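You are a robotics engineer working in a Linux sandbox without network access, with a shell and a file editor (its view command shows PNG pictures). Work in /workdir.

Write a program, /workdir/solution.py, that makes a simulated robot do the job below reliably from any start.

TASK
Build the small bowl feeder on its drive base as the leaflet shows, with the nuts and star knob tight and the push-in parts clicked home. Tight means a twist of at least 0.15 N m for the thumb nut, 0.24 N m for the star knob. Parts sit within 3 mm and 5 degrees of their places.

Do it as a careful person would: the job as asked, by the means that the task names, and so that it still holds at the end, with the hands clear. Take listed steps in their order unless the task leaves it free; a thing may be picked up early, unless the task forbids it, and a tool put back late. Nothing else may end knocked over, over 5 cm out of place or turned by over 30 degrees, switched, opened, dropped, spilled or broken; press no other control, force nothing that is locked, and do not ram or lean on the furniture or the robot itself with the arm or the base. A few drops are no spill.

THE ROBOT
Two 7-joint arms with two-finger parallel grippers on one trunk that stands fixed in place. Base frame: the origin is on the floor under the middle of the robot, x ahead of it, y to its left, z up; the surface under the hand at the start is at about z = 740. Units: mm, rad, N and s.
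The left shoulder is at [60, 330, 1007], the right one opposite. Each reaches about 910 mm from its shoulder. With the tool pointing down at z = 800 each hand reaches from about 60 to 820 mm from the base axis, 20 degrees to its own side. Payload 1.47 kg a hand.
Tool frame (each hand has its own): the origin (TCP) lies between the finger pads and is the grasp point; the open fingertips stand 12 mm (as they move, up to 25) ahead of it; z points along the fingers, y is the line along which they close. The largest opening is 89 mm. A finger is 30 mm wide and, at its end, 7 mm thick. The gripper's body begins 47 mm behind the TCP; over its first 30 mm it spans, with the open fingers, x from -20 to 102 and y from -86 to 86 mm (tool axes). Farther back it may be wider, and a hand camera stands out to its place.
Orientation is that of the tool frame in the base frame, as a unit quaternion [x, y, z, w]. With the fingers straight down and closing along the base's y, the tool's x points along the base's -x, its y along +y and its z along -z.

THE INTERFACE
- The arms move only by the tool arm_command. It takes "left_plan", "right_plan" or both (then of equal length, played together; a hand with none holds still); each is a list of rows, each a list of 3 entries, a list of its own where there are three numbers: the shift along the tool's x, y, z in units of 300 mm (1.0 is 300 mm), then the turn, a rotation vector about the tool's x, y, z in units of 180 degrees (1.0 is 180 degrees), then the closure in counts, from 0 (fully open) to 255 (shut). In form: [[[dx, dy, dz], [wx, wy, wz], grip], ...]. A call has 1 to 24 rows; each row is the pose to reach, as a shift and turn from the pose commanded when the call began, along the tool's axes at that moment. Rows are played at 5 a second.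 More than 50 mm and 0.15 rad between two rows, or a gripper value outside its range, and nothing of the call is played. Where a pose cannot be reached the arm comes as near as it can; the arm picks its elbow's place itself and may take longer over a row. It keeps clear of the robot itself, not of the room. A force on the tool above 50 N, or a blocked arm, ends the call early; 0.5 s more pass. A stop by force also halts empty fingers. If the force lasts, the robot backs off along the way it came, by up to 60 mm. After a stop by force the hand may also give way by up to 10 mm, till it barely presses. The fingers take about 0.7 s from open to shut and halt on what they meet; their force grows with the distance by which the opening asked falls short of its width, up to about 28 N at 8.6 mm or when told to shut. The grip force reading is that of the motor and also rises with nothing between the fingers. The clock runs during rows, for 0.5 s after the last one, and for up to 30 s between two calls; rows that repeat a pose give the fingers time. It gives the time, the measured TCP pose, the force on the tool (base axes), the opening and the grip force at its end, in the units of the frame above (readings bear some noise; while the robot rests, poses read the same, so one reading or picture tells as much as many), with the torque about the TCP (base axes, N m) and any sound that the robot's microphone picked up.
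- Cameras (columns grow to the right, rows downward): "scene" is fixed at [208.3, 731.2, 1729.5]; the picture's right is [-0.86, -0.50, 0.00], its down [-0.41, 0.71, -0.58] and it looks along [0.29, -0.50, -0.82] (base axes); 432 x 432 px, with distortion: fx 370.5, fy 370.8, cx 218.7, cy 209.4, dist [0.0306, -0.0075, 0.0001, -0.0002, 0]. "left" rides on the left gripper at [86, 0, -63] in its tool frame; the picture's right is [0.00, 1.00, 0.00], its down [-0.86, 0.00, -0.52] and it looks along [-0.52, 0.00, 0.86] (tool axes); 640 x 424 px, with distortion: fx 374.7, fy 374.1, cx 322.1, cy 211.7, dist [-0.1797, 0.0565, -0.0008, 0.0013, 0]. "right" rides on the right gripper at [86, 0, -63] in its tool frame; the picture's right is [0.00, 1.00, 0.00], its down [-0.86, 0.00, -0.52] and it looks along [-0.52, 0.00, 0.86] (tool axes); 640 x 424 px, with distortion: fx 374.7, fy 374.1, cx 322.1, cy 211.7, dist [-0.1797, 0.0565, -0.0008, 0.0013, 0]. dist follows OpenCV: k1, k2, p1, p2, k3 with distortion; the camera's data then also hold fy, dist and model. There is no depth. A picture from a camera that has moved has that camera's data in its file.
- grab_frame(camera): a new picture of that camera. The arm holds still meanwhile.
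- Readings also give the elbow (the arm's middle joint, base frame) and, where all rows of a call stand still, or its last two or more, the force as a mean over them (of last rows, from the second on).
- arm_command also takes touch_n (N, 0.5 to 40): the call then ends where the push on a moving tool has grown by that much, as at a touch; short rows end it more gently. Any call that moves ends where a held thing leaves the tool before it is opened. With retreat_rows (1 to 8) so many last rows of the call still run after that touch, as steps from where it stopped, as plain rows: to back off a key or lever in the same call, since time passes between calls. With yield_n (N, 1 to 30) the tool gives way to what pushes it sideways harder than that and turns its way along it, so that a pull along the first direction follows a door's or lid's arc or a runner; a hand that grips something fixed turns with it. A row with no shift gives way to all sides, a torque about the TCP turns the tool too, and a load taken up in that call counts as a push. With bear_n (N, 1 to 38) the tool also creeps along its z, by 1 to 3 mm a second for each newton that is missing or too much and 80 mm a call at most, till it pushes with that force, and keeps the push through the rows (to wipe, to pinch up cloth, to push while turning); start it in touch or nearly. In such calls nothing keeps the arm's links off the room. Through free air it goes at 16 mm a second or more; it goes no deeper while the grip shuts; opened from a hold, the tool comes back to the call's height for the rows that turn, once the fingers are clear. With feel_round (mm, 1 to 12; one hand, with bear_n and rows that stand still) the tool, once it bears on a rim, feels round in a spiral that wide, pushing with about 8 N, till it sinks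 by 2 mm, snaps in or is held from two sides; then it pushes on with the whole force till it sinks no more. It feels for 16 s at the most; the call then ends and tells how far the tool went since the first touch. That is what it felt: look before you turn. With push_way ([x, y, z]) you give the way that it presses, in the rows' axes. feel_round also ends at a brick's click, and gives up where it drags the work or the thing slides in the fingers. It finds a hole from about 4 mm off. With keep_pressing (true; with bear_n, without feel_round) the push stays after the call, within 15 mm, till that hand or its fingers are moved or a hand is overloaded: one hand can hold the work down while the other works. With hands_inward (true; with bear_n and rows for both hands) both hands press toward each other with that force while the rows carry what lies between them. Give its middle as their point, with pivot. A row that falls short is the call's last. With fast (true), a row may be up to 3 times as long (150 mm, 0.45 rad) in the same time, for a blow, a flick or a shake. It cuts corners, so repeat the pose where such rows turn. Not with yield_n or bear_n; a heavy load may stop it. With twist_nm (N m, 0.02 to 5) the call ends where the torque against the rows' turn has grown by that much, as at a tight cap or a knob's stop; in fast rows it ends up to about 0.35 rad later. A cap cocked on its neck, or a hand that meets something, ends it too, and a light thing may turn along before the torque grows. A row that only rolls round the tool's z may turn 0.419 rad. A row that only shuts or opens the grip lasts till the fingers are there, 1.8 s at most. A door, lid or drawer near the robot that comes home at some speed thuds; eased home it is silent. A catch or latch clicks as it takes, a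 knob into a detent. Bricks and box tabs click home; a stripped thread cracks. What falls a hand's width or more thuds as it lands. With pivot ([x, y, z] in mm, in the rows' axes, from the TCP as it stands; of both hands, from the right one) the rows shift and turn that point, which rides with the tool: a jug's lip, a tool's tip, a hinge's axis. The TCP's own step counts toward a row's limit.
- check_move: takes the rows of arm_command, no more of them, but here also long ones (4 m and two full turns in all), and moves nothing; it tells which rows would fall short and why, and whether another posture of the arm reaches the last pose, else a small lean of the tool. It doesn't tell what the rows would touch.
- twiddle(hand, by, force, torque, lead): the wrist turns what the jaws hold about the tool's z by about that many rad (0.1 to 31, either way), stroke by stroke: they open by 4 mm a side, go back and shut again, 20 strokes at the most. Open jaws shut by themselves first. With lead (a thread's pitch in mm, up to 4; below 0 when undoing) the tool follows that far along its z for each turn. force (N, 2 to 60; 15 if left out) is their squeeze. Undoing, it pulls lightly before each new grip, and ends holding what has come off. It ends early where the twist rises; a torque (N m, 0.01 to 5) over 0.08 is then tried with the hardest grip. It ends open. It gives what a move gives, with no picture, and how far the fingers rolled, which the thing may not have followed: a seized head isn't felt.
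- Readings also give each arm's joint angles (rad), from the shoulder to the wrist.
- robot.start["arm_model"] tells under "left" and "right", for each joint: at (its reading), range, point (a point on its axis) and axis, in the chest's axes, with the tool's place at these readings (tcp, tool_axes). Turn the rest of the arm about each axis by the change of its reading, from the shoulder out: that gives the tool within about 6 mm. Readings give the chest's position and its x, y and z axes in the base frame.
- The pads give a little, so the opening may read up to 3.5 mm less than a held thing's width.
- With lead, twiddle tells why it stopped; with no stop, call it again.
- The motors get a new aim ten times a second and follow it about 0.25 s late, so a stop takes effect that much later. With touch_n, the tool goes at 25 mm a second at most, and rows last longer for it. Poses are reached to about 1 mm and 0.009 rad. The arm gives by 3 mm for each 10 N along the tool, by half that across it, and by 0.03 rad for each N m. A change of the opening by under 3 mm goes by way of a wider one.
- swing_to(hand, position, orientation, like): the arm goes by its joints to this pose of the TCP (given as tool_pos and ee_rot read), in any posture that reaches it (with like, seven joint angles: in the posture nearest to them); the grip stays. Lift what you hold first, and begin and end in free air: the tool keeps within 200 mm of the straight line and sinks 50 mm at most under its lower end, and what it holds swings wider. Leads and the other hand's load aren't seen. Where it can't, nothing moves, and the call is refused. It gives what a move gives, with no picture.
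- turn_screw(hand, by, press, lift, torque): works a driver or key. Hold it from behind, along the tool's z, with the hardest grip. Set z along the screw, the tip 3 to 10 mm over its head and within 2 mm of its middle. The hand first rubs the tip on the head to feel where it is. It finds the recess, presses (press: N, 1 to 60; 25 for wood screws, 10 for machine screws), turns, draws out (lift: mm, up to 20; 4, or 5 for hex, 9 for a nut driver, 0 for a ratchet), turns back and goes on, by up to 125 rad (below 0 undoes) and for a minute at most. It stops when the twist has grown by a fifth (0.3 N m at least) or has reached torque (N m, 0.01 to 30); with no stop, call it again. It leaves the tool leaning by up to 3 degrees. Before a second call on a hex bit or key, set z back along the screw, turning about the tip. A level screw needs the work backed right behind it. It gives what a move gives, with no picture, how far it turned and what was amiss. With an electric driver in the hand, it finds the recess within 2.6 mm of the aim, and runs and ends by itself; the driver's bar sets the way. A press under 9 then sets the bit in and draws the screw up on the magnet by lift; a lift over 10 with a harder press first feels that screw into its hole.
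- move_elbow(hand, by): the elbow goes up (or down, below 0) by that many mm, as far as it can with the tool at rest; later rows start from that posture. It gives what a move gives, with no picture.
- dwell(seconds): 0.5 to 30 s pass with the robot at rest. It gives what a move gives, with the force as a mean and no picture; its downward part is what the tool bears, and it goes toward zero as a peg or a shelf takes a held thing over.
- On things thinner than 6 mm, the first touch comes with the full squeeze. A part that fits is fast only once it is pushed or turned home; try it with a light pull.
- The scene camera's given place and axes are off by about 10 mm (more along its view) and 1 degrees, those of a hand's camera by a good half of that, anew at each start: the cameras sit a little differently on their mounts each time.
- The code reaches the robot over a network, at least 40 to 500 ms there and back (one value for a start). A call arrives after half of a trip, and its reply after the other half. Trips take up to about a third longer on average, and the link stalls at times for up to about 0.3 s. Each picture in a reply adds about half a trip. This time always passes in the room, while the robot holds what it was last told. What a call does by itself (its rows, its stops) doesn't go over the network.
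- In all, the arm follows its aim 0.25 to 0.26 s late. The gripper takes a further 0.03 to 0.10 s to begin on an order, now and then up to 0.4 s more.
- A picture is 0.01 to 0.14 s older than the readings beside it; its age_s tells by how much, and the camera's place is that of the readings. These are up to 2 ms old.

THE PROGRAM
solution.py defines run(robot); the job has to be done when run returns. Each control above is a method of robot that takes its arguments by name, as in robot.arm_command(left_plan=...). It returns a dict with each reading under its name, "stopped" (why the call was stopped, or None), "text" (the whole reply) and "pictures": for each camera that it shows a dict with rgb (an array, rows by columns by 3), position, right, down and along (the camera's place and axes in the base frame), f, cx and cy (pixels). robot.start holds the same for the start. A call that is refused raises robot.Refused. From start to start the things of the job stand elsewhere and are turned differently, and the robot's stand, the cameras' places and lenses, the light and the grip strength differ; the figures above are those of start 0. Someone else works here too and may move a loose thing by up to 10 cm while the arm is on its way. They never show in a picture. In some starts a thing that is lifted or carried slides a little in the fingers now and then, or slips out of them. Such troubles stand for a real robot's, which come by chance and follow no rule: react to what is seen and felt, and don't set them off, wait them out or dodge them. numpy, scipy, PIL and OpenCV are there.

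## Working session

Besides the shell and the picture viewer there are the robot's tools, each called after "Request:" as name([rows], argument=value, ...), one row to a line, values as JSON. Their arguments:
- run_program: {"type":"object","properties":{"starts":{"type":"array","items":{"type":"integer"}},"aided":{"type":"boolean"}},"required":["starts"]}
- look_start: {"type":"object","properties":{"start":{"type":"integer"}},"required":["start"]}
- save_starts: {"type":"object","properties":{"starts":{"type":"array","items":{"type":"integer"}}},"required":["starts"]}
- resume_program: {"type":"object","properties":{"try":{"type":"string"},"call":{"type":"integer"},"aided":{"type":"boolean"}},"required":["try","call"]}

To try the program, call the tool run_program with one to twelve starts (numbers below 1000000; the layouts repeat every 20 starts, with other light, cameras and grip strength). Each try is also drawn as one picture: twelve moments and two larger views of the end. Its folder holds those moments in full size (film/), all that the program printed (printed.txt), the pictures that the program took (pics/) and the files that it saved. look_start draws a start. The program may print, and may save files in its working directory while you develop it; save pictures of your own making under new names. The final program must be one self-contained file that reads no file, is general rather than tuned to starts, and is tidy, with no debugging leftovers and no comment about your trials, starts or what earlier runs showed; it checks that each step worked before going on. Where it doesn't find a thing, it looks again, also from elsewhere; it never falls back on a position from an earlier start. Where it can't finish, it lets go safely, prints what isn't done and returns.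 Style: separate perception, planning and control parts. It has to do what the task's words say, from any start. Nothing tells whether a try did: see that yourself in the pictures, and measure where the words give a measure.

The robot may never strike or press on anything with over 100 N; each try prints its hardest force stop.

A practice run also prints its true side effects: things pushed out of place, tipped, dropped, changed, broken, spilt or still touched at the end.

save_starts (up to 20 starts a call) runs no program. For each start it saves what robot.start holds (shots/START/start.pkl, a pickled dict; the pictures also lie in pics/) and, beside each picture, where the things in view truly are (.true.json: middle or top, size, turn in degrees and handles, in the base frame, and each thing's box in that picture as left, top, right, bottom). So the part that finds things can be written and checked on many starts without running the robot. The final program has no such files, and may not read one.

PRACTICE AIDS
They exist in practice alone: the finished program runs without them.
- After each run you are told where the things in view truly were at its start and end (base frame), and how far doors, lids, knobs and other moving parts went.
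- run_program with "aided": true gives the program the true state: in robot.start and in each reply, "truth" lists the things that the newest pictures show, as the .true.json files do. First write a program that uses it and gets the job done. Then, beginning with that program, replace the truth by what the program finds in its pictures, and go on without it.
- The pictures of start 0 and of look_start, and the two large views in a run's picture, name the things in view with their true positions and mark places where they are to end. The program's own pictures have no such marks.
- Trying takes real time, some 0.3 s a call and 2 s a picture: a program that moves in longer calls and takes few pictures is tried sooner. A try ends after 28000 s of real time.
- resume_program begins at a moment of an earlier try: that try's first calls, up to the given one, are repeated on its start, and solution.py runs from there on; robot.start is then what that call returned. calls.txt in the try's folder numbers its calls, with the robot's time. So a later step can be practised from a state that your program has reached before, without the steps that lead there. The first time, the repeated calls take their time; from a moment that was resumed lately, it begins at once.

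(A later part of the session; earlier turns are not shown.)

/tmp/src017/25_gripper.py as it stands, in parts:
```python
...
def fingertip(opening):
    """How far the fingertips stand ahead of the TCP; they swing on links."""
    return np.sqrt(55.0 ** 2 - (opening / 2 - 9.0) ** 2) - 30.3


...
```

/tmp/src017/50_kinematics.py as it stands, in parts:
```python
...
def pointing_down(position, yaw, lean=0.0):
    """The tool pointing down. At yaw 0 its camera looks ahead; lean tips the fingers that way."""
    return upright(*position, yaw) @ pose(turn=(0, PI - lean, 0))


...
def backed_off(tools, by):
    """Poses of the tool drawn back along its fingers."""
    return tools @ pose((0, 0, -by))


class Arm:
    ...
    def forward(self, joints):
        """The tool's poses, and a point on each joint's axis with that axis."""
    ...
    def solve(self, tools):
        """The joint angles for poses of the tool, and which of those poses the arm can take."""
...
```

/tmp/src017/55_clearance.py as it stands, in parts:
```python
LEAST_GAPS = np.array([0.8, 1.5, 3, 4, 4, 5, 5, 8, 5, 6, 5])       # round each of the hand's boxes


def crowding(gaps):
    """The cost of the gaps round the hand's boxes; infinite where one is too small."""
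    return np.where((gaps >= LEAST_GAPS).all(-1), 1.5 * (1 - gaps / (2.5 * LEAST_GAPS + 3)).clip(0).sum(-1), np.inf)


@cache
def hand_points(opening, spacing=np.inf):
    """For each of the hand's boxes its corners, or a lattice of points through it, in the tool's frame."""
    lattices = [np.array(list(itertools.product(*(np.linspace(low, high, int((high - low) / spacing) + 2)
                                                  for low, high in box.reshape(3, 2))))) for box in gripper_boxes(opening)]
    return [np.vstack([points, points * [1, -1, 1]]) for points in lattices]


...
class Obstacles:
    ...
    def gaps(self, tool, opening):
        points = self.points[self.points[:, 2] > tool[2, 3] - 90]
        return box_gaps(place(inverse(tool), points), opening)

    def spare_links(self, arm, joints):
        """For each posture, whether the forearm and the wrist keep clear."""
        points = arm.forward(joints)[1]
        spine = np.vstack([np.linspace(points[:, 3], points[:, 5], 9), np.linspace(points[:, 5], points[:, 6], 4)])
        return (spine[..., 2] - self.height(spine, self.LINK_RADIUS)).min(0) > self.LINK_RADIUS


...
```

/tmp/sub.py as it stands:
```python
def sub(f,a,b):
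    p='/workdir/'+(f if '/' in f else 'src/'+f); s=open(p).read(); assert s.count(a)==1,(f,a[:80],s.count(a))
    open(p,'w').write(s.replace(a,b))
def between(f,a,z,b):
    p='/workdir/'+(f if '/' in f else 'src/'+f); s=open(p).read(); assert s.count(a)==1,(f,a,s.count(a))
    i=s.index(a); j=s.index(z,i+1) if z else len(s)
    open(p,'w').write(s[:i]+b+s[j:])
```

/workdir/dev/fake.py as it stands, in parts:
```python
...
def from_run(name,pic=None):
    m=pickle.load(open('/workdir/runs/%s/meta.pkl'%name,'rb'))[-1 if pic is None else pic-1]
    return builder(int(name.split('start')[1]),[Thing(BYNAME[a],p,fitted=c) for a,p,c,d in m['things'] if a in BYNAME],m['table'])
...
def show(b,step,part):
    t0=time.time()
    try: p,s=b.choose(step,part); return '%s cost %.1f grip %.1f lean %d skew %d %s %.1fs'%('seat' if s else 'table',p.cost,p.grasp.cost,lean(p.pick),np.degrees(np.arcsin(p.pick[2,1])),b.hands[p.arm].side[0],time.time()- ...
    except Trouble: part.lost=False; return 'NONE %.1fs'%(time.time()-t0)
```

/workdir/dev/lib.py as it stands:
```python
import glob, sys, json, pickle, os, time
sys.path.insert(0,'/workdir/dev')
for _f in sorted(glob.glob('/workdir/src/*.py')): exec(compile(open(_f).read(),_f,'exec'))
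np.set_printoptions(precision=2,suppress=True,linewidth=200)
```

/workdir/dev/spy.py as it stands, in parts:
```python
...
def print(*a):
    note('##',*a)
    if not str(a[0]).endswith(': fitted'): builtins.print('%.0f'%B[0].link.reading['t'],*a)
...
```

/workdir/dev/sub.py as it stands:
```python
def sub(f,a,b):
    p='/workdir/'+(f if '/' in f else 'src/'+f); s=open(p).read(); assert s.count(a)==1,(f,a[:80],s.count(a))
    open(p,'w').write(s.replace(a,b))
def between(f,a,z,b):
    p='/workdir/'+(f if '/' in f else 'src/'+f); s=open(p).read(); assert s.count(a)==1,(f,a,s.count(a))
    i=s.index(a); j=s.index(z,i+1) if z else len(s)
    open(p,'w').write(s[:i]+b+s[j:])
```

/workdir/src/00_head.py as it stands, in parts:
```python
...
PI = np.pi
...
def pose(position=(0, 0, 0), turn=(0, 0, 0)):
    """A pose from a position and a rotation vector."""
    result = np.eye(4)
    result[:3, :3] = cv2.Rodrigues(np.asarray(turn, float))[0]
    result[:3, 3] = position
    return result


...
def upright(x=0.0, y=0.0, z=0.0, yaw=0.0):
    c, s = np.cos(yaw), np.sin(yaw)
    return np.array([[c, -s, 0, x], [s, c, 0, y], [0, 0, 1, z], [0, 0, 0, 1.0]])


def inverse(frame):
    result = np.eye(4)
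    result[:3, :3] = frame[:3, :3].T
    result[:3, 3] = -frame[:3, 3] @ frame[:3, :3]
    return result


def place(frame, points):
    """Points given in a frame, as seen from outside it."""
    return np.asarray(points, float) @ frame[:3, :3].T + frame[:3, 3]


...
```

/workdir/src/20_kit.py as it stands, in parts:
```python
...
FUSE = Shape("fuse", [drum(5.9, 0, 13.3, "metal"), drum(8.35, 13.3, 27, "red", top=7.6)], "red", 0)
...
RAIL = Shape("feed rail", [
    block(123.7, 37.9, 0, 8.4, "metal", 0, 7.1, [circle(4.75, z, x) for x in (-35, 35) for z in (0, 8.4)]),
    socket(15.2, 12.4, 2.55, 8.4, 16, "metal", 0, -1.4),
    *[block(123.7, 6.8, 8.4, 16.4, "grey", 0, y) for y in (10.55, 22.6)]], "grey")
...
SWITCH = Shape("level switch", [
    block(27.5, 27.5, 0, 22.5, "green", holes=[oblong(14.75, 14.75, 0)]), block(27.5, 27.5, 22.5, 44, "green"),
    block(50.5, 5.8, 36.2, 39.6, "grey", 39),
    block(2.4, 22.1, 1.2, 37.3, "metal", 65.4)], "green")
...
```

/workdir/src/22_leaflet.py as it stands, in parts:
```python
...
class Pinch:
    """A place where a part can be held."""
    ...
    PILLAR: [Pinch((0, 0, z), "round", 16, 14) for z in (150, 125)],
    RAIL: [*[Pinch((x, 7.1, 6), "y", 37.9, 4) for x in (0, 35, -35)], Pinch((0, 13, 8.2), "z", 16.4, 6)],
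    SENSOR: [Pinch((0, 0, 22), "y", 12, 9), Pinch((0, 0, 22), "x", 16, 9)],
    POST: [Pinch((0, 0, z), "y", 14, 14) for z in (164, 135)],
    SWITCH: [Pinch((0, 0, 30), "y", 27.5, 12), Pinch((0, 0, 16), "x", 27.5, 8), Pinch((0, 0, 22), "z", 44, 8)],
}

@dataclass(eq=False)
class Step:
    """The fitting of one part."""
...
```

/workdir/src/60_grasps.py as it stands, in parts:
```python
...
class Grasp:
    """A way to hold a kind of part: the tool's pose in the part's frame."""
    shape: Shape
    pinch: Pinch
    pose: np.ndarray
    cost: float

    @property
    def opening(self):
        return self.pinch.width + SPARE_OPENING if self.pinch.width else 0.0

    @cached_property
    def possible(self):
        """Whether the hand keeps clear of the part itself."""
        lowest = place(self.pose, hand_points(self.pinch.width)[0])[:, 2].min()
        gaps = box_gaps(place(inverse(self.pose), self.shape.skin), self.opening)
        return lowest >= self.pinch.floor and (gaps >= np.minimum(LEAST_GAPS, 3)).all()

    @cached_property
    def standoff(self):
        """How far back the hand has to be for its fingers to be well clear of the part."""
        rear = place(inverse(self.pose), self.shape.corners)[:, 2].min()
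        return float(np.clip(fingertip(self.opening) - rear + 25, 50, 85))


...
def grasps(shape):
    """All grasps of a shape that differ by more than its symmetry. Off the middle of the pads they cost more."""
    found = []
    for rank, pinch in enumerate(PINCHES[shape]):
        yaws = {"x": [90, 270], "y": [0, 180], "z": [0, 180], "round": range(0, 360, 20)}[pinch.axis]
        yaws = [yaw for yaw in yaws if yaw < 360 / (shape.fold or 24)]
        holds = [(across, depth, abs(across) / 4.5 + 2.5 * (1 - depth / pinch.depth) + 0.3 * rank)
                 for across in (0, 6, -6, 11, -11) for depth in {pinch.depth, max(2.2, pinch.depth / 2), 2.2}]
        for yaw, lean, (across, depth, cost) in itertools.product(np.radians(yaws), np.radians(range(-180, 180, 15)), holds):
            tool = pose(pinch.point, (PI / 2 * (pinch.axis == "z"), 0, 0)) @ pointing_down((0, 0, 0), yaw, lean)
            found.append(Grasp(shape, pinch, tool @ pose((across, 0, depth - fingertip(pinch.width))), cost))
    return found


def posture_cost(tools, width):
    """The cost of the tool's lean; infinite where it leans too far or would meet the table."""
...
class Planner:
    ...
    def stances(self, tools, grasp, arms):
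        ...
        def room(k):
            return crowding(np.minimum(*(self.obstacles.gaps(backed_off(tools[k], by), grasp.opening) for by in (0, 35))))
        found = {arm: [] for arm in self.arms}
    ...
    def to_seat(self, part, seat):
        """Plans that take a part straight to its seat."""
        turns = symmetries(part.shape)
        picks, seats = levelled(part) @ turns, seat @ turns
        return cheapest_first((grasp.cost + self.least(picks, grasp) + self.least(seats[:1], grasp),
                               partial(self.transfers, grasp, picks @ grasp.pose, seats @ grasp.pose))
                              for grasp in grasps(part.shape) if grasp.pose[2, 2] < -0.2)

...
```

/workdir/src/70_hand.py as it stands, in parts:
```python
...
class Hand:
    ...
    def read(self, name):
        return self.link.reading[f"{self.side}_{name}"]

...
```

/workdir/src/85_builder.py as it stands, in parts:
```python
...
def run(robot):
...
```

```bash
cd /workdir; cat dev/off.py; cat dev/spy.py; cat dev/tp.py
```

```text
from lib import *
NAMES={'fuse carrier':FUSE,'plug-in relay':RELAY,'leaf spring pack':SPRING}
for s in [*LOOSE,PILLAR,POST]: NAMES[s.name]=s
def loadpic(f):
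    p=json.load(open(f+'.json')); p['rgb']=cv2.imread(f+'.png')[:,:,::-1].copy(); return p
def loadviews(d):
    log=json.load(open(d+'/log.json'))
    fs=[f[:-4] for f in sorted(glob.glob(d+'/pics/*.png')) if not os.path.basename(f).startswith('000')]
    cams={'left':Camera(),'right':Camera()}; out=[]; truth={}
    for f,l in zip(fs,log):
        v=View(loadpic(f),cams[l['hand']],pose(l[l['hand']+'_tool_pos'],Rotation.from_quat(l[l['hand']+'_ee_rot']).as_rotvec()),l[l['hand']+'_gripper_width']); v.tag=l['tag']; v.hand=l['hand']; v.log=l; out.append(v)
        for t in l['truth'] or []: truth[(t['name'],tuple(t['centre']))]=t
    return out,cams,list(truth.values())
def sheet(ims,cols,path,scale=1):
    ims=[cv2.resize(i,None,fx=scale,fy=scale,interpolation=cv2.INTER_CUBIC if scale>1 else cv2.INTER_AREA) for i in ims]
    h=max(i.shape[0] for i in ims); w=max(i.shape[1] for i in ims)
    ims=[cv2.copyMakeBorder(i,0,h-i.shape[0],0,w-i.shape[1],cv2.BORDER_CONSTANT) for i in ims]
    while len(ims)%cols: ims.append(np.zeros_like(ims[0]))
    cv2.imwrite(path,np.vstack([np.hstack(ims[r:r+cols]) for r in range(0,len(ims),cols)])[:,:,::-1])
def overlay(v,things,s=1,crop=None,size=300,others=None):
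    uv=[v.project(edge_points(t,v,[o for o in (others if others is not None else things) if o is not t])[0]) for t in things]
    uv=np.vstack(uv+[np.zeros((0,2))])
    M=np.array([[s,0,0],[0,s,0.]]); shape=tuple((v.size*s).astype(int))
    if crop is not None:
        c=v.project(place(crop.pose,crop.shape.corners)); c=np.clip(c,0,v.size); m=(c.min(0)+c.max(0))/2; s=size/((c.max(0)-c.min(0)).max()+24)
        M=np.array([[s,0,size/2-m[0]*s],[0,s,size/2-m[1]*s]]); shape=(size,size)
    im=cv2.warpAffine((255*(v.rgb/255.)**.75).astype('u1'),M,shape,flags=cv2.INTER_CUBIC)
    for p in uv*s+M[:,2]: cv2.circle(im,tuple(np.round(p*16).astype(int)),12,(255,0,255),-1,cv2.LINE_AA,4)
    return im
RUNS=['runs/006_start1']+sorted(glob.glob('runs/007_*'))
BYNAME={s.name:s for s in [*LOOSE,PILLAR,POST,BASE,RACK,LEAFLET]}
class Run:
    """pictures of a run with the program's state; r[n] is picture n (1-based, as in trace)"""
    def __init__(s,name):
        s.d='/workdir/runs/'+name; s.meta=pickle.load(open(s.d+'/meta.pkl','rb'))
        s.fs=[f[:-4] for f in sorted(glob.glob(s.d+'/pics/*.png'),key=lambda f:int(os.path.basename(f).split('_')[0])) if not os.path.basename(f).startswith('000')]
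        s.cams={'left':Camera(),'right':Camera()}; s.v={}
        for k,(f,m) in enumerate(zip(s.fs,s.meta)):
            p=json.load(open(f+'.json')); ax=np.transpose([p['right'],p['down'],p['along']])
            s.cams[m['hand']].compare(pose(p['position'],Rotation.from_matrix(ax).as_rotvec()),m['tool'])
        for h in s.cams: s.cams[h].offset=s.meta[-1]['offs'][h]
    def __len__(s): return len(s.meta)
    def __getitem__(s,n):
        if n not in s.v:
            m=s.meta[n-1]; v=View(loadpic(s.fs[n-1]),s.cams[m['hand']],m['tool'],m['opening']); v.m=m; v.hand=m['hand']
            v.things=[Thing(BYNAME[a],b,fitted=c,lost=d) for a,b,c,d in m['things'] if a in BYNAME]
            v.load=m['load'] and Thing(BYNAME[m['load'][0]],m['load'][1]); v.held=v.load and Thing(v.load.shape,v.tool@v.load.pose)
            s.v[n]=v
        return s.v[n]
# ---- dev only: logging ----
import pickle, json, time, traceback, builtins
np.set_printoptions(precision=2,suppress=True,linewidth=200)
LOG=open('trace.txt','w'); B=[None]; NP=[0]; META=[]; NC=[0]
def note(*a): builtins.print('%4d %5.0f'%(NC[0],B[0].link.reading['t'] if B[0] else 0),*a,file=LOG,flush=True)
def print(*a):
    note('##',*a)
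    if not str(a[0]).endswith(': fitted'): builtins.print('%.0f'%B[0].link.reading['t'],*a)
def wrapm(cls,name,after=None,before=None):
    f=getattr(cls,name) if cls else globals()[name]
    def g(*a,**k):
        if before: before(*a,**k)
        r=f(*a,**k)
        if after: after(r,*a,**k)
        return r
    setattr(cls,name,g) if cls else globals().__setitem__(name,g)
def st(): 
    b=B[0].bench; return dict(table=b.table,things=[(t.shape.name,t.pose.copy(),t.fitted,t.lost) for t in b.things],offs={h.side:h.camera.offset for h in b.hands})
def pz(T): return '%s tilt %.0f yaw %.0f'%((T[:3,3]-[0,0,740]).round(1),np.degrees(np.arccos(T[2,2].clip(-1,1))),np.degrees(yaw_of(T)))
def _call(r,s,c,**a):
    NC[0]+=1
    if r.get('heard') or (r.get('stopped') and 'as much as' not in r['stopped']) or c=='twiddle': note('   call',c,r.get('heard'),(r.get('stopped') or '')[:90],r.get('fingers rolled',''))
    if 'short' in r['text']: note('   TEXT',[l for l in r['text'].split('\n') if 'short' in l])
wrapm(Link,'call',_call)
def _look(v,h):
    NC[0]+=1; NP[0]+=1; META.append(dict(hand=h.side,tool=h.tool,opening=h.opening,load=h.load and (h.load.shape.name,h.load.pose),call=NC[0],truth=TRUTH[0],**st())); pickle.dump(META,open('meta.pkl','wb'))
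wrapm(Hand,'look',_look)
wrapm(Builder,'__init__',lambda r,s,robot:B.__setitem__(0,s))
wrapm(Bench,'survey',lambda r,s:note('survey',s.table.ravel(),' '.join('%s %.2f%s'%(t.shape.name.split()[-1],t.score,' LOST'*bool(t.lost)) for t in s.things),pz(s.base.pose)))
wrapm(Bench,'confirm',lambda r,s,p,h:note('  confirm',p.shape.name,'pic',NP[0],(p.middle-place(inverse(r),p.middle)).round(1),'%.2f'%LAST[0].score))
wrapm(Bench,'relocate',lambda r,s,p:(note('  relocated',p.shape.name,pz(p.pose),'pic',NP[0],'LOST'*bool(p.lost)),builtins.print('   found',pz(p.pose),'LOST'*bool(p.lost))),lambda s,p:note('  relocate',p.shape.name,'pic',NP[0]+1,pz(p.pose)))
LAST=[None]; wrapm(None,'refine',lambda r,*a,**k:LAST.__setitem__(0,r))
wrapm(Search,'identify',lambda r,s,shape,spot,standing:standing or note('    identify',shape.name,pz(r.pose),'%.2f'%r.score))
wrapm(None,'refine_held',lambda r,l,v,sk,sag:note('  held pic',NP[0],(r.middle-l.middle).round(1),np.degrees(rotation_vector(r.pose@inverse(l.pose))).round(1),'%.2f'%r.score,int(r.seen)))
wrapm(None,'refine_seated',lambda r,t,v,o:note('    seated',t.shape.name,'pic',NP[0],(r.middle-t.middle).round(1),'%.2f'%r.score,int(r.seen)))
wrapm(None,'refine_placed',lambda r,t,v,o,seat,sp:note('    placed pic',NP[0],len(v),(r.pose-seat)[:3,3].round(1),'(%.1f) %.2f'%(t.pose[2,3]-seat[2,3],r.score)))
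wrapm(None,'refine_askew',lambda r,t,v,o:note('    askew',(r.middle-t.middle).round(1),'%.1f deg %.2f'%(np.degrees(r.deviation(t.pose)[1]),r.score)))
def _check(r,s,views,spot):
    out=[]
    for t in s.things:
        if t.shape in PINCHES and np.hypot(*(t.middle-spot)[:2])<220:
            q=_refine(t,best_views(views,t,3),s.known(t),np.array([1,1,1,0,0,.02]),doubts=(2,1)); out.append('%s %.2f/%d%s'%(t.shape.name.split()[-1],q.score,q.seen,'!'*bool(t.lost)))
    note('  check',' '.join(out))
_refine=refine; wrapm(Bench,'check_parts',_check)
SET=[]; wrapm(Hand,'settle',lambda r,h,g:SET.append((distance(h.tool,g),np.linalg.norm(rotation_vector(inverse(h.tool)@g)),NC[0]-SET0[0])),lambda *a:SET0.__setitem__(0,NC[0])); SET0=[0]
def lean(T): return round(np.degrees(np.arccos(-T[2,2].clip(-1,1)))*np.sign(-T[2,0] or 1))
wrapm(Builder,'pick_up',lambda r,s,p,pl:note('  gripped',s.hands[pl.arm].opening),lambda s,p,pl:note('pick',p.shape.name,pz(p.pose),s.hands[pl.arm].side,'cost %.1f grip %.1f lean %d -> %d'%(pl.cost,pl.grasp.cost,lean(pl.pick),lean(pl.goal)),'to',pz(pl.goal@inverse(pl.grasp.pose))))
GOAL=[None]
def _feel(r,h,goal,force,step):
    if GOAL[0] is not None: note('    feel',force,(h.tool-GOAL[0])[:3,3].round(1),'F',h.read('ft_force'),'w',h.opening,'latched'*h.link.latched)
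wrapm(Hand,'feel',_feel)
wrapm(Hand,'insert',lambda *a:GOAL.__setitem__(0,None),lambda h,seat,step:GOAL.__setitem__(0,seat@inverse(h.load.pose)))
wrapm(Builder,'try_seat',lambda *a:GOAL.__setitem__(0,None))
wrapm(Hand,'press',lambda *a:GOAL.__setitem__(0,None),lambda h,goal:GOAL.__setitem__(0,goal))
wrapm(Builder,'inspect',lambda r,s,step,p,h:note('  inspect',(inverse(s.bench.base.pose@step.seat)@p.pose)[:3,3].round(1),'angle %.1f'%np.degrees(p.deviation(s.bench.base.pose@step.seat)[1]),'lost'*bool(p.lost),s.progress(step,p),'latched'*s.link.latched))
wrapm(Builder,'set_down',lambda r,s,step,p,*a:note('  set down',pz(p.pose),'%.2f'%LAST[0].score,'lost'*bool(p.lost)))
TRUTH=[None]
class Proxy:
    def __init__(s,r): s.r=r
    def __getattr__(s,n): return getattr(s.r,n)
    def grab_frame(s,**k):
        r=s.r.grab_frame(**k); TRUTH[0]=r.get('truth'); return r
_run=run
def run(robot):
    t0=time.time()
    try: _run(Proxy(robot))
    except Exception: note(traceback.format_exc()); builtins.print(traceback.format_exc()[-700:])
    note('settle',np.percentile(SET,[25,50,75,95],axis=0).T.round(4).tolist() if SET else '')
    builtins.print('calls',NC[0],'pics',NP[0],'real %.0f cpu %.0f'%(time.time()-t0,time.process_time()))
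# offline check of the planner on the true layouts
from off import *
from multiprocessing import Pool
def layout(n):
    st=pickle.load(open('shots/%d/start.pkl'%n,'rb')); chest=np.eye(4); chest[:3]=np.c_[np.transpose(st['chest axes']),st['chest position']]
    return [Arm(st['arm_model'][h],chest) for h in('left','right')]
SH={s.name:s for s in [BASE,LEAFLET,RACK,FULL_RACK,PILLAR,POST,*LOOSE]}
def scene(d):
    K=[Thing(SH[n],p) for n,p in pickle.load(open(d+'/scene.pkl','rb'))[1]]
    r=[k for k in K if k.shape is FULL_RACK][0]; r.shape=RACK; K+=[Thing(s,r.pose@at) for s,at in IN_RACK]
    c=K[0].pose[:2,3]; return K,np.array([c-[268,708],c-[268,708]+[720,1310]])
def lean(T): return round(np.degrees(np.arccos(-T[2,2].clip(-1,1)))*np.sign(-T[2,0] or 1))
def first(plans,part,K,table,tries=25):
    O=Obstacles([k for k in K if k is not part]); A=Obstacles(K)
    for n,p in enumerate(itertools.islice(plans,tries)):
        w=plan_route(p.arm,O,table,p.pick,shifted(p.goal,25*UP),round(p.grasp.pinch.width),Thing(part.shape,inverse(p.grasp.pose)))
        if w is not None and plan_route(p.arm,A,table,p.arm.waiting,backed_off(p.pick,p.grasp.standoff),p.grasp.opening) is not None: return n,p,w
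    return None,None,None
def f(d):
    arms=layout(int(d.split('start')[1])); K,table=scene(d); out=[d]
    for step in leaflet_steps():
        seat=K[0].pose@step.seat; c=[k for k in K if k.shape is step.shape and not k.fitted]
        if not c: continue
        part=min(c,key=lambda k:distance(k.pose,seat)); t0=time.time()
        P=Planner(arms,table,[k for k in K if k is not part],[]); n,p,w=first(P.to_seat(part,seat),part,K,table); txt=''
        if p is None or p.cost>8:
            txt='DIRECT %s -> stage'%(p and round(p.cost,1)); n,q,w=first(P.to_table(part,seat),part,K,table)
            if q is None: txt+=' NONE'
            else:
                txt+=' %.1f lean %d'%(q.cost,lean(q.pick)); part.pose=q.goal@inverse(q.grasp.pose); n,p,w=first(P.to_seat(part,seat),part,K,table)
        out.append('%-14s %s %s %.1fs'%(step.shape.name,txt,p and '#%d %s cost %.1f grip %.1f lean %d'%(n,'LR'[arms.index(p.arm)],p.cost,p.grasp.cost,lean(p.pick)),time.time()-t0))
        part.pose=seat; part.fitted=True
    print('\n  '.join(out))
if __name__=='__main__':
    cv2.setNumThreads(1)
    with Pool(2) as p: p.map(f,[RUNS[int(a)] for a in sys.argv[1:]] or RUNS,1)
```

```bash
cd /workdir && cat src/10_solids* src/30_views*; cat runs/018_start13/printed.txt | tail -30 | cut -c1-200
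```

```text
# ======================================================================================
# Shapes
# ======================================================================================

def circle(radius, z, x=0.0, y=0.0, sides=24, start=0.0):
    angle = start + np.arange(sides) * 2 * PI / sides
    return np.c_[x + radius * np.cos(angle), y + radius * np.sin(angle), np.full(sides, z)]


def oblong(length, width, z, x=0.0, y=0.0):
    return np.array([[1, 1, 0], [-1, 1, 0], [-1, -1, 0], [1, -1, 0]]) * [length / 2, width / 2, 0] + [x, y, z]


class Solid:
    """A convex body between two level outlines, with the rims of any holes in its ends."""
    closed = True

    def __init__(self, foot, head, colour, smooth=False, holes=()):
        self.foot, self.head, self.colour, self.smooth, self.holes = foot, head, colour, smooth, holes
        sides = unit(np.cross(np.roll(foot, -1, 0) - foot, head - foot))
        self.normals = np.vstack([sides, UP, -UP])
        self.offsets = (self.normals * np.vstack([foot, head[:1], foot[:1]])).sum(1)

    def moved(self, frame):
        return Solid(place(frame, self.foot), place(frame, self.head), self.colour, self.smooth,
                     [place(frame, hole) for hole in self.holes])

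    def edges(self):
        """Rows of: start, end, and the normals of the two faces where only an outline shows."""
        rows = [np.c_[ring, np.roll(ring, -1, 0), np.zeros((len(ring), 6))]
                for ring in (self.foot, self.head, *self.holes)]
        sides = self.normals[:-2] * self.smooth
        return np.vstack(rows + [np.c_[self.foot, self.head, sides, np.roll(sides, 1, 0)]])

    def faces(self):
        """For each face: its corners, its outward normal and its colour."""
        sides = np.stack([self.foot, np.roll(self.foot, -1, 0), np.roll(self.head, -1, 0), self.head], 1)
        if not self.closed:
            return [(side, way * normal, self.colour) for side, normal in zip(sides, self.normals) for way in (1, -1)]
        return ([(face, normal, self.colour) for face, normal in zip([*sides, self.head, self.foot], self.normals)]
                + [(hole, UP if hole[0, 2] > self.foot[0, 2] else -UP, "hole") for hole in self.holes])

    def hides(self, points, eye):
        """Whether the body lies between each point and the eye."""
        outside = points @ self.normals.T - self.offsets + 0.25
        growth = (eye - points) @ self.normals.T
        crossing = -outside / np.where(np.abs(growth) < 1e-9, 1e-9, growth)
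        enters = np.where(growth < 0, crossing, 0).max(1)
        leaves = np.where(growth >= 0, crossing, 1).min(1)
        return enters < leaves

    def skin(self, spacing):
        """Points spread over the sides and the top."""
        def steps(a, b):
            return int(np.linalg.norm(a - b, axis=-1).max() / spacing) + 2
        rings = np.stack([self.foot, self.head])
        after = np.roll(rings, -1, 1)
        foot, head = np.hstack(np.linspace(rings, after, steps(rings, after) - 1, endpoint=False))
        inner = np.broadcast_to(head.mean(0), head.shape) if self.closed else head
        points = np.vstack([*np.linspace(foot, head, steps(foot, head)), *np.linspace(head, inner, steps(head, inner))])
        return points[np.unique(np.round(points / (0.7 * spacing)), axis=0, return_index=True)[1]]


class Wall(Solid):
    """The thin side of an open vessel, seen from above."""
    closed = False

    def hides(self, points, eye):
        inner, z = np.hypot(*self.holes[0][0, :2]), self.head[0, 2]
        at_rim = points + (eye - points) * ((z - points[:, 2]) / (eye[2] - points[:, 2]))[:, None]
        return super().hides(points, eye) & (np.hypot(*at_rim[:, :2].T) > inner)


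class Lobed(Solid):
    """A body with a wavy outline, which hides what its round core hides."""

    @cached_property
    def core(self):
        (r0, z0), (r1, z1) = ((np.hypot(*ring[:, :2].T).min(), ring[0, 2]) for ring in (self.foot, self.head))
        return drum(r0, z0, z1, self.colour, top=r1)

    def hides(self, points, eye):
        return self.core.hides(points, eye)


def block(length, width, z0, z1, colour, x=0.0, y=0.0, holes=()):
    return Solid(oblong(length, width, z0, x, y), oblong(length, width, z1, x, y), colour, holes=holes)


def drum(radius, z0, z1, colour, x=0.0, y=0.0, top=None, bore=None, foot_bore=None, sides=24):
    holes = [circle(size, z, x, y, sides) for size, z in ((bore, z1), (foot_bore, z0)) if size]
    return Solid(circle(radius, z0, x, y, sides), circle(top or radius, z1, x, y, sides), colour, True, holes)


def socket(length, width, wall, z0, z1, colour, x=0.0, y=0.0):
    """Four walls round a pocket of the given size."""
    return block(length + 2 * wall, width + 2 * wall, z0, z1, colour, x, y, [oblong(length, width, z1, x, y)])


def thrice(*solids):
    return [solid.moved(upright(yaw=k * 2 * PI / 3)) for k in range(3) for solid in solids]


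# ======================================================================================
# Perception
# ======================================================================================

MOUNT = np.array([[0, -0.8554, -0.518, 86.1], [1, 0, 0, 0], [0, -0.518, 0.8554, -62.8], [0, 0, 0, 1.0]])

# Hue (degrees), saturation and brightness (0 to 1), each from and to.
COLOURS = {
    "table": (151, 194, 0.13, 0.58, 0.08, 2),
    "yellow": (37, 70, 0.29, 2, 0.12, 2),
    "brass": (34, 75, 0.13, 2, 0.06, 2),
    "orange": (13, 36, 0.45, 2, 0.08, 2),
    "red": (-20, 13, 0.30, 2, 0.10, 2),
    "blue": (200, 236, 0.34, 2, 0.06, 2),
    "green": (112, 151, 0.27, 2, 0.06, 2),
    "cream": (25, 100, -1, 0.29, 0.36, 2),
    "wood": (27, 48, 0.17, 0.60, 0.14, 2),
    "dark": (-99, 399, -1, 0.30, -1, 0.42),
    "grey": (-99, 399, -1, 0.16, 0.18, 2),
    "metal": (-99, 399, -1, 0.25, -1, 2),
}
INKS = [*COLOURS, "hole", "any"]


def classify(rgb):
    """How well each pixel fits each of the colours, from 0 to 1."""
    def band(values, low, high, softness):
        return np.clip(np.minimum(values - low, high - values) / softness + 0.5, 0, 1)

    hue, saturation, brightness = cv2.split(cv2.cvtColor(rgb / 255, cv2.COLOR_RGB2HSV))
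    hue, pale = np.where(hue > 300, hue - 360, hue), band(saturation, -1, 0.04, 0.04)
    fits = np.array([np.maximum(band(hue, h0, h1, 6), pale) * band(saturation, s0, s1, 0.06) * band(brightness, b0, b1, 0.08)
                     for h0, h1, s0, s1, b0, b1 in COLOURS.values()])
    fits[1:] *= 1 - fits[0]
    return fits


class Camera:
    """A hand's camera: how it really sits on its mount, and how its data differ from the arm's readings."""

    def __init__(self):
        self.offset, self.bias, self.count = np.eye(4), np.zeros(6), 0

    def compare(self, given, tool):
        expected = tool @ MOUNT
        difference = np.r_[expected[:3, 3] - given[:3, 3], rotation_vector(expected @ inverse(given))]
        self.count += 1
        self.bias += (difference - self.bias) / self.count

    def unbiased(self, given):
        result = pose(turn=self.bias[3:]) @ given
        result[:3, 3] = given[:3, 3] + self.bias[:3]
        return result


class View:
    """A picture from a hand's camera, taken with the tool at rest at a pose."""

    def __init__(self, picture, camera, tool, opening):
        axes = np.transpose([picture["right"], picture["down"], picture["along"]])
        self.camera, self.given = camera, pose(picture["position"], Rotation.from_matrix(axes).as_rotvec())
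        camera.compare(self.given, tool)
        self.fingers = Thing(finger_shape(opening), tool)
        self.focal = np.array([picture["f"], picture.get("fy", picture["f"])])
        self.centre = np.array([picture["cx"], picture["cy"]])
        self.distortion = picture.get("dist", [0.0] * 5)
        self.rgb = cv2.GaussianBlur(np.asarray(picture["rgb"], np.float32), (0, 0), 0.6)
        self.size = np.array(self.rgb.shape[1::-1])

    @property
    def frame(self):
        return self.camera.unbiased(self.given) @ self.camera.offset

    @property
    def tool(self):
        return self.camera.unbiased(self.given) @ inverse(MOUNT)

    @property
    def eye(self):
        return self.frame[:3, 3]

    def project(self, points):
        local = place(inverse(self.frame), points)
        x, y = np.moveaxis(local[..., :2] / np.maximum(local[..., 2:], 1.0), -1, 0)
        k1, k2, p1, p2, k3 = self.distortion
        r2 = x * x + y * y
        scale = 1 + r2 * (k1 + r2 * (k2 + r2 * k3)) + 2 * (p1 * y + p2 * x)
        return np.stack([x * scale + p2 * r2, y * scale + p1 * r2], -1) * self.focal + self.centre

    def inside(self, pixels, margin=0.0):
        return ((pixels > margin) & (pixels < self.size - 1 - margin)).all(-1)


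class Sketch:
    """A picture's colours, freed of distortion, beside a drawing of what is known to be in it."""
    FOCAL, MIDDLE = 340.0, np.array([360, 232])
    RAYS = np.dstack([*np.meshgrid((np.arange(720) - 360) / FOCAL, (np.arange(464) - 232) / FOCAL), np.ones((464, 720))])

    def __init__(self, view, table, known):
        self.eye, self.into = view.eye, inverse(view.frame)
        rays = self.RAYS @ self.into[:3, :3]
        pixels = view.project(self.eye + 100 * rays).astype(np.float32)
        self.fits = np.uint8(255 * classify(cv2.remap(view.rgb, pixels, None, cv2.INTER_LINEAR)))
        self.depth = (self.eye[2] - TABLE_Z) / np.maximum(-rays[..., 2], 1e-3)
        ground = self.eye[:2] + rays[..., :2] * self.depth[..., None]
        on_table = ((ground > table[0] + 6) & (ground < table[1] - 6)).all(-1)
        self.novelty = np.float32(on_table * (1 - self.fits[0] / 255))
        self.depth[~view.inside(pixels)] = 0
        self.depth[[0, -1]] = self.depth[:, [0, -1]] = 0
        for thing in [view.fingers, *known]:
            self.draw(thing)

    def draw(self, thing):
        """Enters a thing's depth, and how far the picture's colours differ from its own."""
        corners, starts, normals, colours = thing.shape.faces
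        frame = self.into @ thing.pose
        corners, normals = place(frame, corners), normals @ frame[:3, :3].T
        offsets = (normals * corners[starts[:-1]]).sum(1)
        pixels = (corners[:, :2] / corners[:, 2:].clip(5) * self.FOCAL + self.MIDDLE).clip(-9999, 9999)
        lows = np.minimum.reduceat(pixels, starts[:-1]).clip(0, 2 * self.MIDDLE).astype(int)
        highs = (np.maximum.reduceat(pixels, starts[:-1]) + 2).clip(0, 2 * self.MIDDLE).astype(int)
        for k in np.flatnonzero((offsets < -1) & (highs > lows).all(1)):
            window, ink = np.s_[lows[k, 1]:highs[k, 1], lows[k, 0]:highs[k, 0]], INKS.index(colours[k])
            outline = np.int32(16 * (pixels[starts[k]:starts[k + 1]] - lows[k]))
            depth = offsets[k] / np.minimum(self.RAYS[window] @ normals[k], -1e-3)
            front = (cv2.fillPoly(np.zeros(depth.shape, np.uint8), [outline], 1, shift=4) > 0) & (depth < self.depth[window] + 0.1)
            self.depth[window][front] = depth[front]
            differs = 1 - self.fits[ink][window][front] / 255 if ink < len(COLOURS) else 0.4
            self.novelty[window][front] = differs * thing.shape.plain

    def cells(self, local):
        """The pixel of each point, given in the camera's frame, and whether nothing known hides it."""
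        x, y, z = np.moveaxis(local, -1, 0)
        scale = self.FOCAL / z.clip(5)
        column, row = ((along * scale + (middle + 0.5)).clip(0, 2 * middle - 1).astype(np.int32)
                       for along, middle in zip((x, y), self.MIDDLE.tolist()))
        cells = row * self.depth.shape[1] + column
        return cells, (z > 20) & (z < self.depth.take(cells) + 3)

    def evidence(self, cells, inks, firmness):
        """Above 0 where a colour shows that nothing known explains, below 0 where it does not show."""
        fit = self.fits.take(inks * self.depth.size + cells) / np.float32(255)
        return fit * self.novelty.take(cells) - (1 - fit) * firmness
214 fuse: the fuse is not where it was; trying again
   found [ 720.4 -337.2    0. ] tilt 0 yaw -0 
240 fuse: there is no way to grip it; trying again
   found [ 720.4 -337.     0. ] tilt 0 yaw -0 
292 fuse: there is no way to grip it; trying again
   found [ 720.2 -337.     0. ] tilt 0 yaw 0 
345 fuse: there is no way to grip it; trying again
   found [ 720.2 -336.8    0. ] tilt 0 yaw -0 
398 fuse: there is no way to grip it; trying again
   found [ 720.3 -336.9    0. ] tilt 0 yaw 0 
452 fuse: there is no way to grip it; trying again
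   found [ 720.4 -336.8    0. ] tilt 0 yaw 0 
506 fuse: there is no way to grip it; trying again
   found [ 720.4 -336.9    0. ] tilt 0 yaw -0 
561 fuse: there is no way to grip it; trying again
   found [ 720.4 -337.     0. ] tilt 0 yaw 0 
615 fuse: there is no way to grip it; trying again
   found [ 720.3 -337.     0. ] tilt 0 yaw -0 
670 fuse: there is no way to grip it; trying again
   found [ 720.3 -336.9    0. ] tilt 0 yaw 0 
724 fuse: there is no way to grip it; trying again
   found [ 720.3 -336.9    0. ] tilt 0 yaw -0 
779 fuse: there is no way to grip it; trying again
   found [ 720.3 -337.     0. ] tilt 0 yaw -0 
833 fuse: there is no way to grip it; trying again
   found [ 720.3 -336.8    0. ] tilt 0 yaw 0 
888 fuse: there is no way to grip it; trying again
888 Stopping: the fuse could not be fitted.
925 Not fitted: fuse, relay, magnet coil, spring pack, spring pack, spring pack, armature plate, thumb nut, thumb nut, thumb nut, feeder bowl, centre cone, star knob, rail pillar, rail pillar, feed ra
calls 182 pics 59 real 2696 cpu 1130
```

```bash
cd /workdir && for d in runs/017_* runs/018_*; do echo "== $d"; grep -E "not where it was|has been moved|slipped" $d/trace.txt | cut -c1-90 | head -8; grep -E "relocate " $d/trace.txt | head -1 | cut -c1-120;  grep -E "relocated " $d/trace.txt | head -1 | cut -c1-120; done
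```

```text
== runs/017_start0
1074  1416 ## relay: the relay is not where it was; trying again
1542  2793 ## rail sensor: the rail sensor is not where it was; trying again
1074  1416   relocate relay pic 63 [ 359.9 -195.5   -0. ] tilt 0 yaw 31
1084  1439   relocated relay [ 361.7 -107.     0.4] tilt 0 yaw 30 pic 65
== runs/017_start2
 217   366 ## relay: the relay is not where it was; trying again
1359  2435 ## star knob: the star knob slipped out of the fingers; trying again
1376  2495 ## star knob: the star knob slipped out of the fingers; trying again
 217   366   relocate relay pic 27 [ 646.9 -207.9   -0. ] tilt 0 yaw -179
 224   380   relocated relay [ 699.6 -217.2    0. ] tilt 0 yaw 178 pic 29
== runs/017_start5
 343   587 ## relay: the relay is not where it was; trying again
 623  1394 ## thumb nut: the thumb nut slipped out of the fingers; trying again
 343   587   relocate relay pic 35 [540.3 -65.   37.3] tilt 0 yaw 5
 359   645   relocated relay [537.8 -63.   65.9] tilt 93 yaw 174 pic 40
== runs/017_start9
== runs/018_start1
== runs/018_start10
 130   300 ## magnet coil: the magnet coil is not where it was; trying again
 502  1577 ## rail pillar: the rail pillar slipped out of the fingers; trying again
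 130   300   relocate magnet coil pic 31 [365.1  54.7   0. ] tilt 0 yaw -1
 139   323   relocated magnet coil [315.8  37.1  -0. ] tilt 0 yaw 0 pic 33 
== runs/018_start11
 388  1176 ## centre cone: the centre cone slipped out of the fingers; trying again
 553  1642 ## rail sensor: the rail sensor is not where it was; trying again
 388  1176   relocate centre cone pic 64 [ 649.2 -136.6   15.2] tilt 0 yaw -45
 398  1199   relocated centre cone [ 678.5 -233.9    0. ] tilt 0 yaw -0 pic 66 
== runs/018_start12
 225   479 ## magnet coil: the magnet coil slipped out of the fingers; trying again
 510  1481 ## star knob: the star knob is not where it was; trying again
 201   377   relocate magnet coil pic 34 [391.2 126.1  -0. ] tilt 0 yaw 150
 217   431   relocated magnet coil [357.7 134.6  23.2] tilt 91 yaw -113 pic 39 
== runs/018_start13
  67   214 ## fuse: the fuse is not where it was; trying again
  67   214   relocate fuse pic 21 [ 779.3 -347.7    0. ] tilt 0 yaw 6
  77   240   relocated fuse [ 720.4 -337.2    0. ] tilt 0 yaw -0 pic 23 
== runs/018_start14
 501  1685   relocate level switch pic 88 [ 770.9 -496.6    0. ] tilt 0 yaw -113
 507  1732   relocated level switch [ 770.2 -496.8   -0. ] tilt 0 yaw -113 pic 90 
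== runs/018_start15
 452  1525   relocate feed rail pic 77 [ 814.9 -120.8   -0. ] tilt 0 yaw 104
 459  1576   relocated feed rail [ 802.5 -123.6    0. ] tilt 0 yaw -76 pic 79 
== runs/018_start3
  57   165 ## speed knob: the speed knob is not where it was; trying again
 192   413 ## magnet coil: the magnet coil slipped out of the fingers; trying again
 444  1285 ## centre cone: the centre cone slipped out of the fingers; trying again
 463  1331 ## centre cone: the centre cone slipped out of the fingers; trying again
 483  1375 ## centre cone: the centre cone slipped out of the fingers; trying again
  57   165   relocate speed knob pic 17 [411.6 -89.8   0. ] tilt 0 yaw 5
  66   181   relocated speed knob [ 318.2 -105.3    0. ] tilt 0 yaw -0 pic 19 
== runs/018_start4
== runs/018_start6
 369  1231 ## centre cone: the centre cone slipped out of the fingers; trying again
 533  1746 ## square post: the square post is not where it was; trying again
 369  1231   relocate centre cone pic 64 [ 585.  -188.2  101.3] tilt 0 yaw -152
 376  1249   relocated centre cone [ 578.  -171.2    0. ] tilt 0 yaw -0 pic 66 
== runs/018_start7
  66   177   relocate fuse pic 20 [ 530.1 -309.5    0. ] tilt 0 yaw 4
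  76   230   relocated fuse [ 529.9 -309.5    0. ] tilt 0 yaw 0 pic 22 
== runs/018_start8
```

```bash
cd /workdir && ls runs/*/scene.pkl | wc -l; ls runs/*/scene.pkl | tr '\n' ' '; cat dev/lib.py; grep -n "fuse" runs/018_start7/trace.txt | cut -c1-170 | head; cd dev; OMP_NUM_THREADS=1 python - <<'E'
from fake import *
b=from_run('018_start13')
a=list(b.hands)[1]
T=pointing_down([700,-330,760],PI)
j,ok=a.solve(T[None]); print(j,ok)
print(place(inverse(T),a.forward(j)[1][0]).round(), a.shoulder)
E
```

```text
7
runs/006_start1/scene.pkl runs/007_start0/scene.pkl runs/007_start12/scene.pkl runs/007_start2/scene.pkl runs/007_start3/scene.pkl runs/007_start5/scene.pkl runs/007_start9/scene.pkl import glob, sys, json, pickle, os, time
sys.path.insert(0,'/workdir/dev')
for _f in sorted(glob.glob('/workdir/src/*.py')): exec(compile(open(_f).read(),_f,'exec'))
np.set_printoptions(precision=2,suppress=True,linewidth=200)
1:  41   105 survey [ 208. -648.  932.  656.] base 0.37 leaflet 0.80 plate 0.66 coil 0.60 bowl 0.56 rack 0.55 cone 0.71 rail 0.68 pack 0.56 pack 0.56 switch 0.54 pack 0.5
18:  66   177 ## fuse: there is no way to grip it; trying again
19:  66   177   relocate fuse pic 20 [ 530.1 -309.5    0. ] tilt 0 yaw 4
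20:  76   230   check rail 0.69/3418 switch 0.65/1835 knob 0.81/204 fuse 0.73/230! sensor 0.77/399 relay 0.61/762 post 0.56/1387 pillar 0.64/1078 pillar 0.68/1080
21:  76   230     identify fuse [ 529.9 -309.5    0. ] tilt 0 yaw 0 0.70
22:  76   230     identify fuse [ 471.2 -204.   228.2] tilt 155 yaw 74 0.14
23:  76   230     identify fuse [ 479.1 -418.8  229.4] tilt 162 yaw 91 0.17
24:  76   230     identify fuse [ 500.3 -258.   137.7] tilt 174 yaw -0 0.08
25:  76   230     identify fuse [ 494.  -371.   160.2] tilt 168 yaw -1 0.00
26:  76   230   relocated fuse [ 529.9 -309.5    0. ] tilt 0 yaw 0 pic 22 
[[-0.    0.83  0.    1.44  0.    0.88 -0.  ]] [ True]
[[-640.    0. -247.]
 [-640.    0. -247.]
 [-424.    0. -445.]
 [-389.    0. -406.]
 [ -76.    0. -247.]
 [ -76.    0. -247.]
 [   0.    0. -150.]] [  60. -330. 1007.]
```

```bash
cd /workdir && python - <<'E'
exec(open('/workdir/dev/sub.py').read())
between('55_clearance.py','LEAST_GAPS =','@cache\ndef hand_points','''LEAST_GAPS = np.array([0.8, 1.5, 3, 4, 4, 5, 5, 8, 5, 6, 5])       # round each of the hand's boxes


def crowding(gaps):
    """The cost of the gaps round the hand's boxes. It rises steeply under the least, which are for when nothing else will do."""
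    cost = 1.5 * (1 - gaps / (2.5 * LEAST_GAPS + 3)).clip(0) + 10 * (1 - gaps / LEAST_GAPS).clip(0)
    return np.where((gaps >= np.maximum(0.8, LEAST_GAPS / 3)).all(-1), cost.sum(-1), np.inf)


''')
sub('55_clearance.py','''        """For each posture, whether the forearm and the wrist keep clear."""
        points = arm.forward(joints)[1]
        spine = np.vstack([np.linspace(points[:, 3], points[:, 5], 9), np.linspace(points[:, 5], points[:, 6], 4)])
''','''        """For each posture, whether the forearm keeps clear."""
        points = arm.forward(joints)[1]
        spine = np.linspace(points[:, 3], points[:, 5], 9)
''')
sub('60_grasps.py','''    pose: np.ndarray
    cost: float

    @property
    def opening''','''    pose: np.ndarray
    cost: float
    skew: float = 0.0       # how far the pads are off the faces that they meet; this gains reach, but leaves the part unsure

    @property
    def opening''')
between('60_grasps.py','        for yaw, lean, (across, depth, cost) in','    return found\n\n\ndef posture_cost','''        for yaw, lean, skew, (across, depth, cost) in itertools.product(np.radians(yaws), LEANS, SKEWS, holds):
            if not skew or not across and pinch.axis != "round":
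                tool = pose(pinch.point, (PI / 2 * (pinch.axis == "z"), 0, 0)) @ pointing_down((0, 0, 0), yaw, lean) @ pose(turn=(skew, 0, 0))
                found.append(Grasp(shape, pinch, tool @ pose((across, 0, depth - fingertip(pinch.width))), cost + 30 * abs(skew), skew))
''')
sub('60_grasps.py','''@dataclass(eq=False)
class Grasp:''','''LEANS = np.radians([*range(-180, 180, 15), -7, 7])
SKEWS = np.radians([0, -8, 8, -16, 16, -24, 24])


@dataclass(eq=False)
class Grasp:''')
sub('60_grasps.py','for by in (0, 35))))','for by in (0, 35, grasp.standoff)), 0))')
sub('60_grasps.py','return crowding(np.minimum(*(self.obstacles.gaps(backed_off(tools[k], by), grasp.opening) for by in (0, 35, grasp.standoff)), 0))','return crowding(np.min([self.obstacles.gaps(backed_off(tools[k], by), grasp.opening) for by in (0, 35, grasp.standoff)], 0))')
sub('60_grasps.py','if grasp.pose[2, 2] < -0.2)','if grasp.pose[2, 2] < -0.2 and not grasp.skew)')
sub('22_leaflet.py','''for x in (0, 35, -35)], Pinch((0, 13, 8.2), "z", 16.4, 6)],''','''for x in (0, 35, -35)], Pinch((0, 13, 8.2), "z", 16.4, 6),
           Pinch((0, 7.9, 11), "y", 36.2, 5), Pinch((0, -6, 13), "x", 20.3, 3)],''')
sub('22_leaflet.py','''Pinch((0, 0, 22), "z", 44, 8)],''','''Pinch((0, 0, 22), "z", 44, 8),
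             *[Pinch((0, y, 24), "x", 27.5, 4) for y in (8, -8)]],''')
E
cd dev; cat > t1.py <<'E'
from fake import *
for name,sh in (('018_start13',FUSE),('018_start14',SWITCH),('018_start15',RAIL)):
    b=from_run(name)
    step=[s for s in b.steps if s.shape is sh][0]; part=[t for t in b.bench.things if t.shape is sh][0]; part.lost=False
    print(name,len(grasps(sh)),show(b,step,part))
    if sh is RAIL:
        part.pose=part.pose@upright(yaw=PI); print(show(b,step,part))
E
OMP_NUM_THREADS=1 python t1.py
```

```text
018_start13 390 seat cost 1.6 grip 0.0 lean 7 skew 0 r 2.4s
018_start14 7436 table cost 6.6 grip 3.6 lean -7 skew 0 r 44.7s
018_start15 8008 seat cost 5.7 grip 3.9 lean -7 skew 0 r 19.9s
table cost 9.7 grip 3.9 lean -15 skew 0 r 88.3s
```

```bash
cd /workdir/dev; cat > t1.py <<'E'
from fake import *
import cProfile,pstats
b=from_run('018_start15'); sh=RAIL
step=[s for s in b.steps if s.shape is sh][0]; part=[t for t in b.bench.things if t.shape is sh][0]; part.lost=False
part.pose=part.pose@upright(yaw=PI)
cProfile.run('print(show(b,step,part))','/tmp/p')
pstats.Stats('/tmp/p').sort_stats('cumtime').print_stats(22)
E
OMP_NUM_THREADS=1 python t1.py | cut -c1-150
```

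```text
table cost 9.7 grip 3.9 lean -15 skew 0 r 103.3s
Mon Dec 21 23:24:45 2026    /tmp/p

         53204011 function calls (53204002 primitive calls) in 103.293 seconds

   Ordered by: cumulative time
   List reduced from 300 to 22 due to restriction <22>

   ncalls  tottime  percall  cumtime  percall filename:lineno(function)
        1    0.000    0.000  103.297  103.297 {built-in method builtins.exec}
        1    0.000    0.000  103.297  103.297 <string>:1(<module>)
        1    0.000    0.000  103.297  103.297 /workdir/dev/fake.py:18(show)
        1    0.001    0.001  103.297  103.297 /workdir/src/85_builder.py:118(choose)
        2    0.000    0.000   99.837   49.919 /workdir/src/85_builder.py:106(workable)
        4    0.009    0.002   99.513   24.878 /workdir/src/60_grasps.py:96(cheapest_first)
     1516    0.017    0.000   99.124    0.065 /workdir/src/60_grasps.py:137(transfers)
     1196    0.110    0.000   98.006    0.082 /workdir/src/60_grasps.py:117(stances)
     2374   11.212    0.005   91.675    0.039 /workdir/src/50_kinematics.py:55(solve)
     1086    0.029    0.000   70.228    0.065 /workdir/src/60_grasps.py:183(plans)
    53836   16.154    0.000   58.330    0.001 /workdir/src/50_kinematics.py:38(forward)
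     2374    0.056    0.000    3.023    0.001 /workdir/src/55_clearance.py:60(spare_links)
   379560    2.830    0.000    2.830    0.000 {method 'reduce' of 'numpy.ufunc' objects}
      168    0.007    0.000    2.625    0.016 /workdir/src/60_grasps.py:125(room)
```

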